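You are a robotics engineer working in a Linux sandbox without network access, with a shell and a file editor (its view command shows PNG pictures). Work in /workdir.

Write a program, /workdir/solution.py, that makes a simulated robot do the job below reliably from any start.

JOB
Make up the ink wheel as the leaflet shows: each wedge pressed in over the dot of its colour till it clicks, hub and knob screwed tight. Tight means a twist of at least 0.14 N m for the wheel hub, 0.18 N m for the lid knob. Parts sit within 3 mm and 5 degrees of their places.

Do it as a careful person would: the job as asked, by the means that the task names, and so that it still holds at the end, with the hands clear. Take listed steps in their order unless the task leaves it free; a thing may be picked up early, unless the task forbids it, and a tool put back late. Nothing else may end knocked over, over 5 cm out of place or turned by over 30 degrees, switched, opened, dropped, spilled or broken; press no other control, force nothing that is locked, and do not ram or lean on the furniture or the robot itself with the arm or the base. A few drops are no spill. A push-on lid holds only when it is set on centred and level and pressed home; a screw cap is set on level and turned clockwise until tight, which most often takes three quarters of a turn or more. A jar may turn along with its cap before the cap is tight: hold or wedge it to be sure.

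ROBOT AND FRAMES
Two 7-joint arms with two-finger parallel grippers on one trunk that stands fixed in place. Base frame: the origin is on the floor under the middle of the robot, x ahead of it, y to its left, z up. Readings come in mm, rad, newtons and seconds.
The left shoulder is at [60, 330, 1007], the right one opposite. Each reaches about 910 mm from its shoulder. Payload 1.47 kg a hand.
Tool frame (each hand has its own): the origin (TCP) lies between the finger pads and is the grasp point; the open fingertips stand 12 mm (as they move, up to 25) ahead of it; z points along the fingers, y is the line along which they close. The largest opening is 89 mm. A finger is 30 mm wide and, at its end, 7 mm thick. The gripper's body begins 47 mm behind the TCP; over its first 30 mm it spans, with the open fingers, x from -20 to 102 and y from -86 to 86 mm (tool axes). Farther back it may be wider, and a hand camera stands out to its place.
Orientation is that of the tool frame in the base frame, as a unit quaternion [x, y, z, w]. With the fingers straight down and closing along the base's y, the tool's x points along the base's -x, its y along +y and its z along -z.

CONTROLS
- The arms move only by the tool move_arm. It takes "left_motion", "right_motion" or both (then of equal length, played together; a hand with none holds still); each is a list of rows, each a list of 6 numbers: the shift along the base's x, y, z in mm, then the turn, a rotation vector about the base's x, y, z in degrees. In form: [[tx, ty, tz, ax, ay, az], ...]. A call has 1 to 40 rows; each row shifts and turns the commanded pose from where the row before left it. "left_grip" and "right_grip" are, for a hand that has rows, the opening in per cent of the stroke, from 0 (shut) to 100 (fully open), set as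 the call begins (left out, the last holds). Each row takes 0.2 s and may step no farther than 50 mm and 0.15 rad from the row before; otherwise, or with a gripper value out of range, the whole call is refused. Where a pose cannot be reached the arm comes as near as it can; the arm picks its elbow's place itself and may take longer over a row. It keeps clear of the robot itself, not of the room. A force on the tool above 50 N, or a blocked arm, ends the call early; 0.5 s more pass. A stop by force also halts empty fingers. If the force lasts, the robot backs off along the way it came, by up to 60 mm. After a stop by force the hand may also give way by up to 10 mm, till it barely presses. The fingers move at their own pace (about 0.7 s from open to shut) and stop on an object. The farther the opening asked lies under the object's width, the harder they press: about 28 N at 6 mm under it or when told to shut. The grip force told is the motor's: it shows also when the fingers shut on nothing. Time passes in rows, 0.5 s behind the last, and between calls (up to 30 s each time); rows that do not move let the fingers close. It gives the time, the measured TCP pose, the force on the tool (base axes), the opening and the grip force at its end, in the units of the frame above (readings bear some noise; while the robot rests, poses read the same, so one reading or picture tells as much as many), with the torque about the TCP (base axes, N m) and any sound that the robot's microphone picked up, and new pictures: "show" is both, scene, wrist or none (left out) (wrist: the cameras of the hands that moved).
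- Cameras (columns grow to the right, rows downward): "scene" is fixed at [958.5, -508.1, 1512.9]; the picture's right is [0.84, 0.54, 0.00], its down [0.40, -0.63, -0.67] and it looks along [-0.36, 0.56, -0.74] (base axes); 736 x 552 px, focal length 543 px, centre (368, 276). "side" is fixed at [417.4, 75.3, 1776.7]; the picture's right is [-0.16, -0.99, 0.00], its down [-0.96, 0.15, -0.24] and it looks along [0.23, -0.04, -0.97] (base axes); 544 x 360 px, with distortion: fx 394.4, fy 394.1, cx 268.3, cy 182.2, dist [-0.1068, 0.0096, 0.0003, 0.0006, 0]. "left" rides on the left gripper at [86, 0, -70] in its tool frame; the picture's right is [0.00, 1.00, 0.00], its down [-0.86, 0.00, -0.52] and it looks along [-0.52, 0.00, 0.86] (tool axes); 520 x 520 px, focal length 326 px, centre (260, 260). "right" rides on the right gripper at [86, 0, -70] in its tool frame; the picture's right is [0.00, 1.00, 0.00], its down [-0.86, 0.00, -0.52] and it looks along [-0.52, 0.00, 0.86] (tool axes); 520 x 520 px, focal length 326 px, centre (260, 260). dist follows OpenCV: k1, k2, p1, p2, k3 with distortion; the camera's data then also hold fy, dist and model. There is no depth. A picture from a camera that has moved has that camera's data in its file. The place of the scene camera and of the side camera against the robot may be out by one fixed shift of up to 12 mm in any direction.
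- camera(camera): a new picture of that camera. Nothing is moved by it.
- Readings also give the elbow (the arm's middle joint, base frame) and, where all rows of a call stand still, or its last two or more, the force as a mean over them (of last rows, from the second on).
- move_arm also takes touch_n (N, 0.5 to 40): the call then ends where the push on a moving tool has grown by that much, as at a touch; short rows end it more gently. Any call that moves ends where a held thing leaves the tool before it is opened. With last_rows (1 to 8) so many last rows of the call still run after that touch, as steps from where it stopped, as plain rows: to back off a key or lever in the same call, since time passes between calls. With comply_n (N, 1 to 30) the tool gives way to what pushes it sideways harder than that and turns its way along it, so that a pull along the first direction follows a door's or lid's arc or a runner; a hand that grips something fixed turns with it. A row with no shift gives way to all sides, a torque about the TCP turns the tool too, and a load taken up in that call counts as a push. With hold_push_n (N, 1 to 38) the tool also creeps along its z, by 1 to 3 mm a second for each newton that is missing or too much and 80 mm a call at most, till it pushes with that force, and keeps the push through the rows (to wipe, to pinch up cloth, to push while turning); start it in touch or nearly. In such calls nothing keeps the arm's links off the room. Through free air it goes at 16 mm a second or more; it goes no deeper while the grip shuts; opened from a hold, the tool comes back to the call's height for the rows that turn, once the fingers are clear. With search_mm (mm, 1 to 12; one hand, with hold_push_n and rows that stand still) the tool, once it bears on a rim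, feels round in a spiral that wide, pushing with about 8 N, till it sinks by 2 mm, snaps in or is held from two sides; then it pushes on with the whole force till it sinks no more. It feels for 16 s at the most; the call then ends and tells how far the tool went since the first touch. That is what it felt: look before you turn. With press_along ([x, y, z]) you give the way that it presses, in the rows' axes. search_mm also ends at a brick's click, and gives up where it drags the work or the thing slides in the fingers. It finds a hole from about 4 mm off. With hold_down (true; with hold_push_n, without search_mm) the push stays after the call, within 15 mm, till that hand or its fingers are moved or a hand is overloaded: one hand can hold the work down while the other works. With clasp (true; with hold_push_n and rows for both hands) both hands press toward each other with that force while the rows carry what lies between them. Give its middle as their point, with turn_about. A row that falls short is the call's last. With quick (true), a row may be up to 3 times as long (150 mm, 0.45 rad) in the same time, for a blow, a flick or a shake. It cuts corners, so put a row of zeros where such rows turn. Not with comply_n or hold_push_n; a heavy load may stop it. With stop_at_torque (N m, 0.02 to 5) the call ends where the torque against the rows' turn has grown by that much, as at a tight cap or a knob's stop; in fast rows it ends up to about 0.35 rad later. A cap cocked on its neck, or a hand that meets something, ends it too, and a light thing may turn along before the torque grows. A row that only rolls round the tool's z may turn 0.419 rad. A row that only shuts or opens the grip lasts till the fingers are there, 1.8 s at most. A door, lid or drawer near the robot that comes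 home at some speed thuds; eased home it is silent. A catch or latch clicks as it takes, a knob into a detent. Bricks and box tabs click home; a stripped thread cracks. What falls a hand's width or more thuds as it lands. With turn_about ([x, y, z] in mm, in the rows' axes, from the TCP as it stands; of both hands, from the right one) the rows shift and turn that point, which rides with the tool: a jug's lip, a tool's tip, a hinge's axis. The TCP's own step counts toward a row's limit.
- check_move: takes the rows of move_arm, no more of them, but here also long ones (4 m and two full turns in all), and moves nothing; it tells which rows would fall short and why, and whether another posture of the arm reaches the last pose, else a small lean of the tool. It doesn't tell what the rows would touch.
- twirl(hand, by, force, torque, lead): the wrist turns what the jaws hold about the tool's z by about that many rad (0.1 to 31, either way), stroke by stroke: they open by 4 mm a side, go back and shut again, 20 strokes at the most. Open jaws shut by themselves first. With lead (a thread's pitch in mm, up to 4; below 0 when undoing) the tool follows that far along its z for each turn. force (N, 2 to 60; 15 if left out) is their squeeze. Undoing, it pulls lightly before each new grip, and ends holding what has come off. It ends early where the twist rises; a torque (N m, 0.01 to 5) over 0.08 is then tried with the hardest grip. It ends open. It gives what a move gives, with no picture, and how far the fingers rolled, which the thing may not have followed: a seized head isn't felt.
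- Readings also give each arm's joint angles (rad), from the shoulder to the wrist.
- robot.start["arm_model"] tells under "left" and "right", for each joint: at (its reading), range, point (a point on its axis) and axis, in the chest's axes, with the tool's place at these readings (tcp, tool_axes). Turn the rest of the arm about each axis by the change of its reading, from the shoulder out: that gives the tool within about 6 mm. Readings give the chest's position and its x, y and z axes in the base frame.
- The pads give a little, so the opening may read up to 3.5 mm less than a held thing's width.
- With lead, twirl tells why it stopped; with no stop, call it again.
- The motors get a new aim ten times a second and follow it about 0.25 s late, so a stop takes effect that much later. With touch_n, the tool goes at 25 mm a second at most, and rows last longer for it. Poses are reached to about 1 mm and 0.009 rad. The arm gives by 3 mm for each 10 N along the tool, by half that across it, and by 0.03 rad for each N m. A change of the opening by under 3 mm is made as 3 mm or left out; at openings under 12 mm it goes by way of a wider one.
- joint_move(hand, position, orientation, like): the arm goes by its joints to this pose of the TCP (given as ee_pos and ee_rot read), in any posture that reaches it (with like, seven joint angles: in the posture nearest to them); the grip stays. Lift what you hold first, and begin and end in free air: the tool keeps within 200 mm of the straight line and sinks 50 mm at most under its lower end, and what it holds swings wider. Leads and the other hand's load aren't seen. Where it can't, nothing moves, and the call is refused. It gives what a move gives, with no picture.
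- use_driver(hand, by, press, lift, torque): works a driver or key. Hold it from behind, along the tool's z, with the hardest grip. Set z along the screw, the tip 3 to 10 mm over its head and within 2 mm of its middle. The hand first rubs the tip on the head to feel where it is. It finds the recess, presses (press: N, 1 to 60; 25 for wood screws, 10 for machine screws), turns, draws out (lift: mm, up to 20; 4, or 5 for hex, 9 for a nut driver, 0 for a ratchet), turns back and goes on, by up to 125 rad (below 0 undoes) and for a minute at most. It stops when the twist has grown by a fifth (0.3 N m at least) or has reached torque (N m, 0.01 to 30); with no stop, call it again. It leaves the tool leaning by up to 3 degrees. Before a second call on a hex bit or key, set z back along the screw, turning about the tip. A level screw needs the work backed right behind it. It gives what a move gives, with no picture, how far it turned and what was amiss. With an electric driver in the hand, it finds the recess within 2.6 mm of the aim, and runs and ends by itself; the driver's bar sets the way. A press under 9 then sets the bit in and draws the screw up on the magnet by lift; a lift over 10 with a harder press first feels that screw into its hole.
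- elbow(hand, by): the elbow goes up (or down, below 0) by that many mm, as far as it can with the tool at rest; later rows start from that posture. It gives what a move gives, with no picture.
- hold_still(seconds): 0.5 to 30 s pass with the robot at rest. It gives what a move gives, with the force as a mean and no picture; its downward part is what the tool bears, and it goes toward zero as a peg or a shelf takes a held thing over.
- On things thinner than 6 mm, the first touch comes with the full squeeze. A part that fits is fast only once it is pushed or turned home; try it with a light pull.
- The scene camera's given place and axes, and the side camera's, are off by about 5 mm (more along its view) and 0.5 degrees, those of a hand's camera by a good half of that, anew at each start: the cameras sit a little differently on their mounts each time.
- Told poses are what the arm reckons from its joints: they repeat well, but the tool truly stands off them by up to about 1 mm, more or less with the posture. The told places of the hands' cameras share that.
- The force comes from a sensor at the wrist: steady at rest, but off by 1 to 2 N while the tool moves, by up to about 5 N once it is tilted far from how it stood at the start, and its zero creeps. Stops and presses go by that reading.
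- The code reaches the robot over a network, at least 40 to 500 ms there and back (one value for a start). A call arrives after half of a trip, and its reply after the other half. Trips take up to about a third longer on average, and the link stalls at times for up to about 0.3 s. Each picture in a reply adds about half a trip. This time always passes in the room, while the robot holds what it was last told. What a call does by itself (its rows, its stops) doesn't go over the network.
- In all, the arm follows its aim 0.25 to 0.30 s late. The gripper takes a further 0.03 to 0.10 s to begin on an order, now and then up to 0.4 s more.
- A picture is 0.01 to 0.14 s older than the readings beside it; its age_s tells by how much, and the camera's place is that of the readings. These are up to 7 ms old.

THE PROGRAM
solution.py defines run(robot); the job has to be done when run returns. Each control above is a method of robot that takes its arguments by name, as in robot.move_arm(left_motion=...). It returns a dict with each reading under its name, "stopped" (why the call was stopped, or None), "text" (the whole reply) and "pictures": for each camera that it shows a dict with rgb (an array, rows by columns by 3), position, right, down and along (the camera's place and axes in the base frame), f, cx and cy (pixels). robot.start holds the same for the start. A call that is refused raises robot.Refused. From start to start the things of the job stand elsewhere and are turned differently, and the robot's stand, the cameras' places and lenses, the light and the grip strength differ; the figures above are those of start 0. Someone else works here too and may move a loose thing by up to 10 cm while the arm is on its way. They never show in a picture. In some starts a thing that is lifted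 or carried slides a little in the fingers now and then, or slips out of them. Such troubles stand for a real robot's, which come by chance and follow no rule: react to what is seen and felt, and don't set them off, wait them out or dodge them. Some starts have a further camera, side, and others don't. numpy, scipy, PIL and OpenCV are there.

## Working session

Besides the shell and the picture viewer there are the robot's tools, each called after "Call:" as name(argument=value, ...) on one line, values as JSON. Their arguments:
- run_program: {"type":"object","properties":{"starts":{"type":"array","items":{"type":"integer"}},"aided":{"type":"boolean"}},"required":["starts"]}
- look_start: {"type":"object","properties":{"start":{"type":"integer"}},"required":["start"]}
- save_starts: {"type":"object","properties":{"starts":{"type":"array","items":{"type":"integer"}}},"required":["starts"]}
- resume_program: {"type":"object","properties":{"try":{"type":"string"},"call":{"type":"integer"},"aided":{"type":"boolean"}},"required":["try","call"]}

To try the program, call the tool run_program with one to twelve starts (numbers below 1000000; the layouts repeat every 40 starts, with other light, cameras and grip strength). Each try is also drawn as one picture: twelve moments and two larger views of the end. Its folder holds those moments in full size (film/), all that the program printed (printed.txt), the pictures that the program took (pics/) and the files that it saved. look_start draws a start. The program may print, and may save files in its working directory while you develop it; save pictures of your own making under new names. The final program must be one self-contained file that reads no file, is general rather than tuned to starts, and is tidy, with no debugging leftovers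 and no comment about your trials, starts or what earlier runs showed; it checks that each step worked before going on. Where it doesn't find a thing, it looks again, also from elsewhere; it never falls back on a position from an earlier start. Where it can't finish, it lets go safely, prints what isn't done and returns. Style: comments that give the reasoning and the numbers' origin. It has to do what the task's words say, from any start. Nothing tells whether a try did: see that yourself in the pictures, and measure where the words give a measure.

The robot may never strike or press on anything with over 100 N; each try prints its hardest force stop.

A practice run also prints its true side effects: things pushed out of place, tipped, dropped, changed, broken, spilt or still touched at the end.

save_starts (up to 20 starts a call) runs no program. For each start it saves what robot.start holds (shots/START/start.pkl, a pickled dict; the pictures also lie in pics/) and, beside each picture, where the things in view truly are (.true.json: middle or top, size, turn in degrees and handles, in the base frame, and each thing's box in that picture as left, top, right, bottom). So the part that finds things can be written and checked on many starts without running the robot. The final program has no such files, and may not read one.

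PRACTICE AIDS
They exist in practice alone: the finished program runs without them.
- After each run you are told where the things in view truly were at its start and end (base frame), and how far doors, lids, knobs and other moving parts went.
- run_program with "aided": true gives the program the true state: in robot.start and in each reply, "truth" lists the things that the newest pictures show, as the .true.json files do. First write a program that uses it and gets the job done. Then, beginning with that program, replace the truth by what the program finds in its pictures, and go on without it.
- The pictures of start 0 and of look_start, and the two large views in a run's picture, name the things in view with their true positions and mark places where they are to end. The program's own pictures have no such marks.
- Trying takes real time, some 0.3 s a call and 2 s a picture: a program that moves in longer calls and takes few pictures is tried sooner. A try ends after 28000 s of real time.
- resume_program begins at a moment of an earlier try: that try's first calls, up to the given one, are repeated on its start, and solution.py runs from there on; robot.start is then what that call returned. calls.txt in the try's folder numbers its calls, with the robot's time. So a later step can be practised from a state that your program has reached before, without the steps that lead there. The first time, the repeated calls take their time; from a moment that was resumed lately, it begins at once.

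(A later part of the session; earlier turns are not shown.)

Call:
run_program(starts=[51,57,67,69,72,55,65,79])

```text
start 51: the program ran to its end; ended at 1217 s after 590 calls; force stops 0; side effects: none; picture: runs/030_start51/film.png
truly, at the start (base frame, mm): round pad holder middle [731.0, -104.0, 759.0], turned 106.0 degrees; ink wedge middle [676.0, 243.0, 765.0], turned -98.0 degrees; ink wedge middle [765.0, 205.0, 765.0], turned -53.0 degrees; ink wedge middle [677.0, 71.0, 765.0], turned 139.0 degrees; ink wedge middle [770.0, 327.0, 765.0], turned 22.0 degrees; ink wedge middle [747.0, 67.0, 765.0], turned -26.0 degrees; ink wedge middle [660.0, 157.0, 765.0], turned 139.0 degrees; ink wedge middle [755.0, 266.0, 765.0], turned -38.0 degrees; ink wedge middle [678.0, 310.0, 765.0], turned 7.0 degrees; ink wedge middle [749.0, 144.0, 765.0], turned 52.0 degrees; wheel lid middle [682.0, -463.0, 773.0], turned 158.0 degrees; wheel hub middle [744.0, -271.0, 781.0], turned -88.0 degrees; lid knob middle [691.0, -312.0, 764.0], turned 67.0 degrees
truly, at the end (base frame, mm): round pad holder middle [606.0, -28.0, 759.0], turned 51.0 degrees; ink wedge middle [573.0, -1.0, 765.0], turned 51.0 degrees; ink wedge middle [598.0, 21.0, 765.0], turned 51.0 degrees; ink wedge middle [626.0, 13.0, 765.0], turned 51.0 degrees; ink wedge middle [654.0, -14.0, 765.0], turned 51.0 degrees; ink wedge middle [653.0, -39.0, 765.0], turned 51.0 degrees; ink wedge middle [626.0, -71.0, 765.0], turned 51.0 degrees; ink wedge middle [602.0, -77.0, 765.0], turned 51.0 degrees; ink wedge middle [570.0, -55.0, 765.0], turned 51.0 degrees; ink wedge middle [557.0, -30.0, 765.0], turned 51.0 degrees; wheel lid middle [606.0, -27.0, 783.0], turned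 -151.0 degrees; wheel hub middle [606.0, -28.0, 786.0], turned -59.0 degrees; lid knob middle [606.0, -28.0, 810.0], turned 101.0 degrees; lid tray middle [706.0, -382.0, 755.0], turned -88.0 degrees; ink wedge tray middle [717.0, 213.0, 755.0], turned -93.0 degrees
yellow wedge: the holder is not where it was
The ink wheel is made up.

start 57: the program ran to its end; ended at 1402 s after 650 calls; force stops 0; side effects: none; picture: runs/030_start57/film.png
truly, at the start (base frame, mm): round pad holder middle [735.0, -17.0, 759.0], turned 24.0 degrees; ink wedge middle [677.0, 362.0, 765.0], turned -98.0 degrees; ink wedge middle [765.0, 323.0, 765.0], turned -54.0 degrees; ink wedge middle [662.0, 217.0, 765.0], turned -106.0 degrees; ink wedge middle [772.0, 444.0, 765.0], turned 21.0 degrees; ink wedge middle [756.0, 206.0, 765.0], turned 66.0 degrees; ink wedge middle [637.0, 281.0, 765.0], turned 177.0 degrees; ink wedge middle [756.0, 384.0, 765.0], turned -39.0 degrees; ink wedge middle [669.0, 445.0, 765.0], turned -105.0 degrees; ink wedge middle [748.0, 262.0, 765.0], turned 51.0 degrees; wheel lid middle [683.0, -365.0, 773.0], turned 18.0 degrees; wheel hub middle [746.0, -194.0, 781.0], turned -93.0 degrees; lid knob middle [686.0, -204.0, 764.0], turned 157.0 degrees; lid tray middle [698.0, -301.0, 755.0], turned -93.0 degrees
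truly, at the end (base frame, mm): round pad holder middle [694.0, -29.0, 759.0], turned -79.0 degrees; ink wedge middle [737.0, -21.0, 765.0], turned -79.0 degrees; ink wedge middle [738.0, -54.0, 765.0], turned -79.0 degrees; ink wedge middle [714.0, -70.0, 765.0], turned -79.0 degrees; ink wedge middle [675.0, -75.0, 765.0], turned -79.0 degrees; ink wedge middle [657.0, -58.0, 765.0], turned -79.0 degrees; ink wedge middle [648.0, -17.0, 765.0], turned -79.0 degrees; ink wedge middle [659.0, 5.0, 765.0], turned -79.0 degrees; ink wedge middle [696.0, 16.0, 765.0], turned -79.0 degrees; ink wedge middle [725.0, 10.0, 765.0], turned -79.0 degrees; wheel lid middle [694.0, -29.0, 783.0], turned 64.0 degrees; wheel hub middle [694.0, -29.0, 786.0], turned -78.0 degrees; lid knob middle [694.0, -29.0, 810.0], turned 173.0 degrees; lid tray middle [698.0, -301.0, 755.0], turned -93.0 degrees; ink wedge tray middle [717.0, 332.0, 755.0], turned -94.0 degrees
The ink wheel is made up.

start 67: the program ran to its end; ended at 1293 s after 638 calls; force stops 0; side effects: none; picture: runs/030_start67/film.png
truly, at the start (base frame, mm): round pad holder middle [656.0, -45.0, 759.0], turned -72.0 degrees; ink wedge middle [640.0, 311.0, 765.0], turned -91.0 degrees; ink wedge middle [733.0, 284.0, 765.0], turned -46.0 degrees; ink wedge middle [637.0, 152.0, 765.0], turned -45.0 degrees; ink wedge middle [723.0, 405.0, 765.0], turned 29.0 degrees; ink wedge middle [641.0, 464.0, 760.0], turned -123.0 degrees; ink wedge middle [617.0, 235.0, 765.0], turned -94.0 degrees; ink wedge middle [715.0, 344.0, 765.0], turned -31.0 degrees; ink wedge middle [633.0, 378.0, 765.0], turned 14.0 degrees; ink wedge middle [764.0, 163.0, 765.0], turned 129.0 degrees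; wheel lid middle [615.0, -388.0, 773.0], turned -55.0 degrees; wheel hub middle [655.0, -209.0, 781.0], turned -71.0 degrees; lid knob middle [561.0, -202.0, 764.0], turned 177.0 degrees
truly, at the end (base frame, mm): round pad holder middle [663.0, -51.0, 759.0], turned -78.0 degrees; ink wedge middle [705.0, -41.0, 765.0], turned -78.0 degrees; ink wedge middle [707.0, -75.0, 765.0], turned -77.0 degrees; ink wedge middle [683.0, -91.0, 765.0], turned -77.0 degrees; ink wedge middle [645.0, -96.0, 765.0], turned -78.0 degrees; ink wedge middle [626.0, -81.0, 765.0], turned -77.0 degrees; ink wedge middle [617.0, -39.0, 765.0], turned -78.0 degrees; ink wedge middle [627.0, -17.0, 765.0], turned -78.0 degrees; ink wedge middle [664.0, -6.0, 765.0], turned -77.0 degrees; ink wedge middle [692.0, -10.0, 765.0], turned -78.0 degrees; wheel lid middle [663.0, -50.0, 783.0], turned -4.0 degrees; wheel hub middle [663.0, -51.0, 786.0], turned -53.0 degrees; lid knob middle [663.0, -51.0, 810.0], turned -167.0 degrees; lid tray middle [629.0, -346.0, 755.0], turned -89.0 degrees; ink wedge tray middle [684.0, 286.0, 755.0], turned -86.0 degrees
The ink wheel is made up.

start 69: the program ran to its end; ended at 1489 s after 748 calls; force stops 0; side effects: none; picture: runs/030_start69/film.png
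truly, at the start (base frame, mm): round pad holder middle [699.0, -3.0, 759.0], turned 86.0 degrees; ink wedge middle [644.0, 308.0, 765.0], turned -93.0 degrees; ink wedge middle [737.0, 279.0, 765.0], turned -48.0 degrees; ink wedge middle [618.0, 179.0, 765.0], turned 28.0 degrees; ink wedge middle [706.0, 421.0, 765.0], turned 115.0 degrees; ink wedge middle [739.0, 162.0, 765.0], turned 72.0 degrees; ink wedge middle [617.0, 240.0, 765.0], turned -89.0 degrees; ink wedge middle [721.0, 339.0, 765.0], turned -33.0 degrees; ink wedge middle [618.0, 409.0, 765.0], turned -65.0 degrees; ink wedge middle [726.0, 216.0, 765.0], turned 57.0 degrees; wheel lid middle [707.0, -318.0, 773.0], turned 99.0 degrees; wheel hub middle [738.0, -163.0, 781.0], turned -30.0 degrees; lid knob middle [584.0, -258.0, 759.0], turned 112.0 degrees; lid tray middle [713.0, -293.0, 755.0], turned -87.0 degrees
truly, at the end (base frame, mm): round pad holder middle [694.0, -7.0, 759.0], turned -85.0 degrees; ink wedge middle [737.0, -3.0, 765.0], turned -85.0 degrees; ink wedge middle [734.0, -36.0, 765.0], turned -84.0 degrees; ink wedge middle [709.0, -49.0, 765.0], turned -85.0 degrees; ink wedge middle [670.0, -50.0, 765.0], turned -85.0 degrees; ink wedge middle [653.0, -32.0, 765.0], turned -85.0 degrees; ink wedge middle [650.0, 10.0, 765.0], turned -85.0 degrees; ink wedge middle [663.0, 31.0, 765.0], turned -85.0 degrees; ink wedge middle [701.0, 37.0, 765.0], turned -85.0 degrees; ink wedge middle [728.0, 29.0, 765.0], turned -85.0 degrees; wheel lid middle [694.0, -8.0, 783.0], turned 135.0 degrees; wheel hub middle [694.0, -7.0, 786.0], turned -23.0 degrees; lid knob middle [694.0, -7.0, 810.0], turned -143.0 degrees; ink wedge tray middle [688.0, 282.0, 755.0], turned -88.0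 degrees; lid tray middle [713.0, -293.0, 755.0], turned -87.0 degrees
red wedge: the fingers did not close on it
red wedge: the fingers landed on something
lid knob: the fingers landed on something
lid knob: the fingers landed on something
The ink wheel is made up.

start 72: the program ran to its end; ended at 1302 s after 648 calls; force stops 0; side effects: none; picture: runs/030_start72/film.png
truly, at the start (base frame, mm): round pad holder middle [649.0, -60.0, 759.0], turned -107.0 degrees; ink wedge middle [574.0, 246.0, 765.0], turned -79.0 degrees; ink wedge middle [671.0, 239.0, 765.0], turned -34.0 degrees; ink wedge middle [610.0, 126.0, 765.0], turned 11.0 degrees; ink wedge middle [724.0, 404.0, 760.0], turned 24.0 degrees; ink wedge middle [701.0, 125.0, 765.0], turned 86.0 degrees; ink wedge middle [586.0, 188.0, 765.0], turned -49.0 degrees; ink wedge middle [641.0, 293.0, 765.0], turned -19.0 degrees; ink wedge middle [556.0, 355.0, 765.0], turned 124.0 degrees; ink wedge middle [675.0, 175.0, 765.0], turned 71.0 degrees; wheel lid middle [601.0, -425.0, 773.0], turned -13.0 degrees; wheel hub middle [659.0, -272.0, 781.0], turned -3.0 degrees; lid knob middle [517.0, -262.0, 764.0], turned 31.0 degrees; lid tray middle [592.0, -346.0, 755.0], turned -88.0 degrees; ink wedge tray middle [622.0, 231.0, 755.0], turned -74.0 degrees
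truly, at the end (base frame, mm): round pad holder middle [659.0, -59.0, 759.0], turned -86.0 degrees; ink wedge middle [702.0, -56.0, 765.0], turned -86.0 degrees; ink wedge middle [698.0, -89.0, 765.0], turned -86.0 degrees; ink wedge middle [673.0, -102.0, 765.0], turned -86.0 degrees; ink wedge middle [634.0, -102.0, 765.0], turned -86.0 degrees; ink wedge middle [618.0, -83.0, 765.0], turned -86.0 degrees; ink wedge middle [614.0, -41.0, 765.0], turned -86.0 degrees; ink wedge middle [628.0, -20.0, 765.0], turned -86.0 degrees; ink wedge middle [666.0, -15.0, 765.0], turned -86.0 degrees; ink wedge middle [694.0, -24.0, 765.0], turned -86.0 degrees; wheel lid middle [659.0, -59.0, 783.0], turned 34.0 degrees; wheel hub middle [659.0, -59.0, 786.0], turned 14.0 degrees; lid knob middle [659.0, -59.0, 810.0], turned 44.0 degrees; lid tray middle [592.0, -346.0, 755.0], turned -88.0 degrees; ink wedge tray middle [622.0, 231.0, 755.0], turned -74.0 degrees
The ink wheel is made up.

start 55: the program ran to its end; ended at 1630 s after 707 calls; force stops 0; side effects: none; picture: runs/030_start55/film.png
truly, at the start (base frame, mm): round pad holder middle [722.0, -61.0, 759.0], turned 85.0 degrees; ink wedge middle [660.0, 255.0, 765.0], turned -87.0 degrees; ink wedge middle [754.0, 234.0, 765.0], turned -42.0 degrees; ink wedge middle [704.0, 94.0, 765.0], turned 2.0 degrees; ink wedge middle [737.0, 354.0, 765.0], turned 33.0 degrees; ink wedge middle [767.0, 117.0, 765.0], turned 78.0 degrees; ink wedge middle [654.0, 162.0, 765.0], turned 5.0 degrees; ink wedge middle [733.0, 292.0, 765.0], turned -27.0 degrees; ink wedge middle [649.0, 321.0, 765.0], turned 18.0 degrees; ink wedge middle [749.0, 170.0, 765.0], turned 63.0 degrees; wheel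 lid middle [690.0, -377.0, 773.0], turned -92.0 degrees; wheel hub middle [765.0, -238.0, 781.0], turned 143.0 degrees; lid knob middle [703.0, -208.0, 764.0], turned -122.0 degrees
truly, at the end (base frame, mm): round pad holder middle [690.0, -29.0, 759.0], turned -77.0 degrees; ink wedge middle [732.0, -20.0, 765.0], turned -78.0 degrees; ink wedge middle [734.0, -53.0, 765.0], turned -77.0 degrees; ink wedge middle [711.0, -70.0, 765.0], turned -78.0 degrees; ink wedge middle [673.0, -75.0, 765.0], turned -77.0 degrees; ink wedge middle [653.0, -60.0, 765.0], turned -77.0 degrees; ink wedge middle [644.0, -18.0, 765.0], turned -77.0 degrees; ink wedge middle [655.0, 4.0, 765.0], turned -78.0 degrees; ink wedge middle [691.0, 15.0, 765.0], turned -77.0 degrees; ink wedge middle [720.0, 11.0, 765.0], turned -77.0 degrees; wheel lid middle [690.0, -30.0, 783.0], turned -48.0 degrees; wheel hub middle [690.0, -29.0, 786.0], turned 164.0 degrees; lid knob middle [690.0, -29.0, 810.0], turned -112.0 degrees; lid tray middle [691.0, -342.0, 755.0], turned -92.0 degrees; ink wedge tray middle [705.0, 232.0, 755.0], turned -82.0 degrees
teal wedge: it slipped out of the fingers
brown wedge: it slipped out of the fingers
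purple wedge: it slipped out of the fingers
The ink wheel is made up.

start 65: the program ran to its end; ended at 1492 s after 677 calls; force stops 0; side effects: none; picture: runs/030_start65/film.png
truly, at the start (base frame, mm): round pad holder middle [691.0, -54.0, 759.0], turned 25.0 degrees; ink wedge middle [669.0, 306.0, 765.0], turned -87.0 degrees; ink wedge middle [763.0, 286.0, 765.0], turned -42.0 degrees; ink wedge middle [693.0, 169.0, 765.0], turned -162.0 degrees; ink wedge middle [745.0, 406.0, 765.0], turned 33.0 degrees; ink wedge middle [778.0, 169.0, 765.0], turned 78.0 degrees; ink wedge middle [672.0, 247.0, 765.0], turned -57.0 degrees; ink wedge middle [742.0, 344.0, 765.0], turned -27.0 degrees; ink wedge middle [657.0, 372.0, 765.0], turned 18.0 degrees; ink wedge middle [759.0, 222.0, 765.0], turned 63.0 degrees; wheel lid middle [740.0, -381.0, 773.0], turned -98.0 degrees; wheel hub middle [749.0, -238.0, 781.0], turned 109.0 degrees; lid knob middle [623.0, -263.0, 764.0], turned 132.0 degrees
truly, at the end (base frame, mm): round pad holder middle [688.0, -40.0, 759.0], turned -80.0 degrees; ink wedge middle [730.0, -33.0, 765.0], turned -80.0 degrees; ink wedge middle [730.0, -66.0, 765.0], turned -80.0 degrees; ink wedge middle [706.0, -81.0, 765.0], turned -80.0 degrees; ink wedge middle [668.0, -85.0, 765.0], turned -79.0 degrees; ink wedge middle [649.0, -69.0, 765.0], turned -80.0 degrees; ink wedge middle [642.0, -27.0, 765.0], turned -80.0 degrees; ink wedge middle [653.0, -5.0, 765.0], turned -80.0 degrees; ink wedge middle [690.0, 4.0, 765.0], turned -80.0 degrees; ink wedge middle [718.0, -1.0, 765.0], turned -80.0 degrees; wheel lid middle [688.0, -41.0, 783.0], turned -50.0 degrees; wheel hub middle [688.0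, -40.0, 786.0], turned 128.0 degrees; lid knob middle [688.0, -40.0, 810.0], turned 153.0 degrees; lid tray middle [713.0, -376.0, 755.0], turned -87.0 degrees; ink wedge tray middle [714.0, 284.0, 755.0], turned -82.0 degrees
The ink wheel is made up.

start 79: the program ran to its end; ended at 1465 s after 637 calls; force stops 0; side effects: none; picture: runs/030_start79/film.png
truly, at the start (base frame, mm): round pad holder middle [714.0, -81.0, 759.0], turned -162.0 degrees; ink wedge middle [582.0, 250.0, 765.0], turned -167.0 degrees; ink wedge middle [680.0, 196.0, 765.0], turned -50.0 degrees; ink wedge middle [593.0, 75.0, 765.0], turned 80.0 degrees; ink wedge middle [679.0, 317.0, 765.0], turned 25.0 degrees; ink wedge middle [678.0, 79.0, 765.0], turned 70.0 degrees; ink wedge middle [549.0, 143.0, 765.0], turned 57.0 degrees; ink wedge middle [667.0, 256.0, 765.0], turned -35.0 degrees; ink wedge middle [589.0, 326.0, 765.0], turned -40.0 degrees; ink wedge middle [667.0, 133.0, 765.0], turned 55.0 degrees; wheel lid middle [648.0, -458.0, 773.0], turned 50.0 degrees; wheel hub middle [639.0, -278.0, 781.0], turned 95.0 degrees; lid knob middle [581.0, -309.0, 764.0], turned 17.0 degrees; ink wedge tray middle [631.0, 201.0, 755.0], turned -90.0 degrees; lid tray middle [646.0, -383.0, 755.0], turned -93.0 degrees
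truly, at the end (base frame, mm): round pad holder middle [672.0, -44.0, 759.0], turned -87.0 degrees; ink wedge middle [715.0, -41.0, 765.0], turned -87.0 degrees; ink wedge middle [711.0, -75.0, 765.0], turned -87.0 degrees; ink wedge middle [685.0, -87.0, 765.0], turned -87.0 degrees; ink wedge middle [647.0, -86.0, 765.0], turned -87.0 degrees; ink wedge middle [631.0, -67.0, 765.0], turned -87.0 degrees; ink wedge middle [628.0, -25.0, 765.0], turned -87.0 degrees; ink wedge middle [642.0, -5.0, 765.0], turned -87.0 degrees; ink wedge middle [680.0, 0.0, 765.0], turned -87.0 degrees; ink wedge middle [708.0, -9.0, 765.0], turned -87.0 degrees; wheel lid middle [672.0, -43.0, 783.0], turned 104.0 degrees; wheel hub middle [672.0, -44.0, 786.0], turned 118.0 degrees; lid knob middle [672.0, -44.0, 810.0], turned 37.0 degrees; lid tray middle [646.0, -383.0, 755.0], turned -93.0 degrees; ink wedge tray middle [631.0, 201.0, 755.0], turned -90.0 degrees
The ink wheel is made up.
```

```bash
cd /workdir; grep -h ' twist ' runs/030_start*/notes.txt | cut -d' ' -f3-; grep -c tighten runs/030_start*/notes.txt; grep -B9 -A6 'PRINT' runs/030_start69/notes.txt | cut -c1-170 | head -80
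```

```text
twist wheel hub [0.23 0.24 0.24 0.25 0.25 0.26]
twist lid knob [0.26 0.26 0.27 0.28 0.28 0.28]
twist wheel hub [0.25 0.25 0.25 0.26 0.27 0.28]
twist lid knob [0.28 0.29 0.29 0.29 0.3  0.31]
twist wheel hub [0.23 0.23 0.23 0.24 0.24 0.24]
twist lid knob [0.27 0.28 0.28 0.28 0.28 0.29]
twist wheel hub [0.24 0.24 0.27 0.27 0.28 0.29]
twist lid knob [0.27 0.27 0.27 0.27 0.28 0.31]
twist wheel hub [0.23 0.24 0.25 0.25 0.25 0.26]
twist lid knob [0.26 0.27 0.27 0.29 0.29 0.3 ]
twist wheel hub [0.24 0.24 0.24 0.24 0.25 0.25]
twist lid knob [0.26 0.26 0.26 0.28 0.28 0.29]
twist wheel hub [0.24 0.25 0.26 0.27 0.27 0.28]
twist lid knob [0.27 0.27 0.28 0.28 0.29 0.29]
twist wheel hub [0.22 0.22 0.23 0.23 0.23 0.24]
twist lid knob [0.25 0.25 0.25 0.27 0.27 0.3 ]
runs/030_start51/notes.txt:3
runs/030_start55/notes.txt:3
runs/030_start57/notes.txt:4
runs/030_start65/notes.txt:3
runs/030_start67/notes.txt:3
runs/030_start69/notes.txt:3
runs/030_start72/notes.txt:3
runs/030_start79/notes.txt:3
20 t184 off [-0.79  0.54 -0.5 ]
20 t184 released at [ 0.51  0.04 -0.9 ]
20 t184 pushed [-12.64  -0.44  -0.8 ]
20 t184 pushed [-16.38  -0.07   2.1 ]
20 t184 felt [653.38  22.14 774.6 ] 1.90
20 t184 press True [-0.6, -0.1, 1.5]
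22 t223 inspect red wedge [644.77 309.18 754.96  -2.48] 2.04 0.61 0.61
22 t223 off [1.86 0.16 0.1 ]
22 t223 pinch red wedge 28.10 [-0.65 -0.22  0.4  -0.42]
22 t223 PRINT red wedge: the fingers did not close on it
23 t246 holder [686.34 -10.67 750.01 175.44] 0.78 9
25 t254 lead red wedge 0.73 [682.77 245.03 752.44   0.55]
25 t254 jump left [ 400.  400. 1000.] [ 0.1 -0.2 -0.5] [-0.197, -0.436, -0.005, 2.367, -0.002, 1.213, -0.002] []
25 t254 jump left [607.94 214.88 930.  ] [-0.44  1.12  0.  ] [0.197, 0.33, 0.01, 1.723, -0.007, 1.091, 0.005] []
27 t272 inspect red wedge [683.04 245.79 754.37   1.21] 0.96 0.68 0.68
30 t283 pad [-0.57 -0.55 -0.51]
30 t283 puzzle red wedge [683.14 245.78 754.67   1.2 ] 1.40 754.21 0.54 
30 t283 PRINT red wedge: the fingers landed on something
31 t312 holder [686.37 -10.8  749.95 175.43] 0.78 9
33 t325 inspect red wedge [683.15 245.7  754.97   1.16] 1.30 0.60 0.60
33 t325 fell short left [677.54 260.49 847.1 ] [ 3.06 -0.39  0.  ] 96.57 295.77 [0.365, 0.667, -0.335, 1.489, 0.239, 1.025, 1.878] [0.0, -0.6, 0.0]
36 t339 pad [-0.77 -0.54 -0.52]
36 t339 puzzle red wedge [683.29 245.82 754.45   1.46] 1.78 753.83 0.55 
38 t360 rearrange red wedge [662.94 291.78 753.  ] 38.00 8.00 (-88.80507417540939, array([-0., -0., -0.])) 56.83 8.00
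--
67 t958 twist wheel hub [0.24 0.24 0.24 0.24 0.25 0.25]
67 t958 felt [688.32 -10.1  811.2 ] 1.20
69 t1104 inspect lid [ 707.49 -317.39  754.57    0.  ] 0.42 0.57 0.57
69 t1104 pinch lid 29.50 [ 0.33 -0.63  0.1   0.12]
70 t1118 in hand lid -0.30 0.36 29.50 
70 t1118 holder [692.29  -9.85 750.02  54.59] 0.44 0
70 t1118 off [-1.27  0.83 -0.5 ]
70 t1118 lowered lid 0 0 [  0.73   0.03 -22.8 ] 15.70
72 t1148 inspect lid knob [ 584.44 -257.92  748.84   -0.01] 1.22 0.56 0.48
72 t1148 PRINT lid knob: the fingers landed on something
73 t1168 holder [692.49  -9.57 750.25 -25.36] 0.42 1
74 t1174 fell short right [ 578.17 -212.85  850.8 ] [ 1.93 -1.75 -0.2 ] 184.71 274.86 [0.326, 0.347, -0.117, 1.946, 0.054, 0.853, 1.613] [-0.2, 0.1, 0.4]
75 t1181 inspect lid knob [ 584.68 -257.83  749.74    0.02] 1.47 0.54 0.49
78 t1193 hole [1.01 0.87 0.93 1.26 1.11]
78 t1193 puzzle lid knob [ 584.45 -257.7   749.59   24.  ] 0.69 749.43 0.55 
78 t1193 PRINT lid knob: the fingers landed on something
79 t1215 holder [692.51  -9.44 750.18 -25.36] 0.41 1
81 t1225 inspect lid knob [ 584.37 -257.73  748.89   -0.01] 0.83 0.55 0.46
84 t1236 hole [1.11 0.84 0.91 1.34 1.1 ]
84 t1236 puzzle lid knob [ 584.41 -257.65  749.56   24.5 ] 0.30 749.49 0.54 
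84 t1236 pinch lid knob 27.20 [-0.98 -0.19  0.86 -0.41]
85 t1261 in hand lid knob -0.39 0.54 27.20 
--
86 t1292 regrip [ 0.6  -0.2  -0.16] 27.20 [-0.3, -0.8, 0.7] -0.01
86 t1292 tighten 11 [0.13 0.15 0.18 0.2  0.22 0.25 0.29 0.22 0.23 0.22 0.25 0.28] -0.50 27.70 []
86 t1292 fell short right [694.5   -7.4  843.96] [ -2.1   -0.8  -10.86] 11.20 212.79 [0.487, 1.073, -0.038, 0.78, 0.035, 1.286, 0.571] [-0.4, -0.5, 0.3]
86 t1292 off [0.7  0.6  0.44]
86 t1292 regrip [-0.3  -0.4   0.84] 27.20 [-0.7, -0.5, 0.7] -0.01
86 t1292 tighten 12 [0.2  0.26 0.28 0.26 0.25 0.26 0.26 0.26 0.23 0.25 0.24 0.22] -0.50 27.70 []
86 t1292 fell short right [693.7  -7.5 862. ] [ -1.6  -1.4 -10.7] 9.32 158.30 [0.428, 1.061, 0.103, 0.75, -0.091, 1.33, -0.34] [-0.5, -0.3, 0.5]
86 t1292 twist lid knob [0.26 0.26 0.26 0.28 0.28 0.29]
86 t1292 felt [692.22  -8.56 818.2 ] 0.70
86 t1292 PRINT The ink wheel is made up.
```

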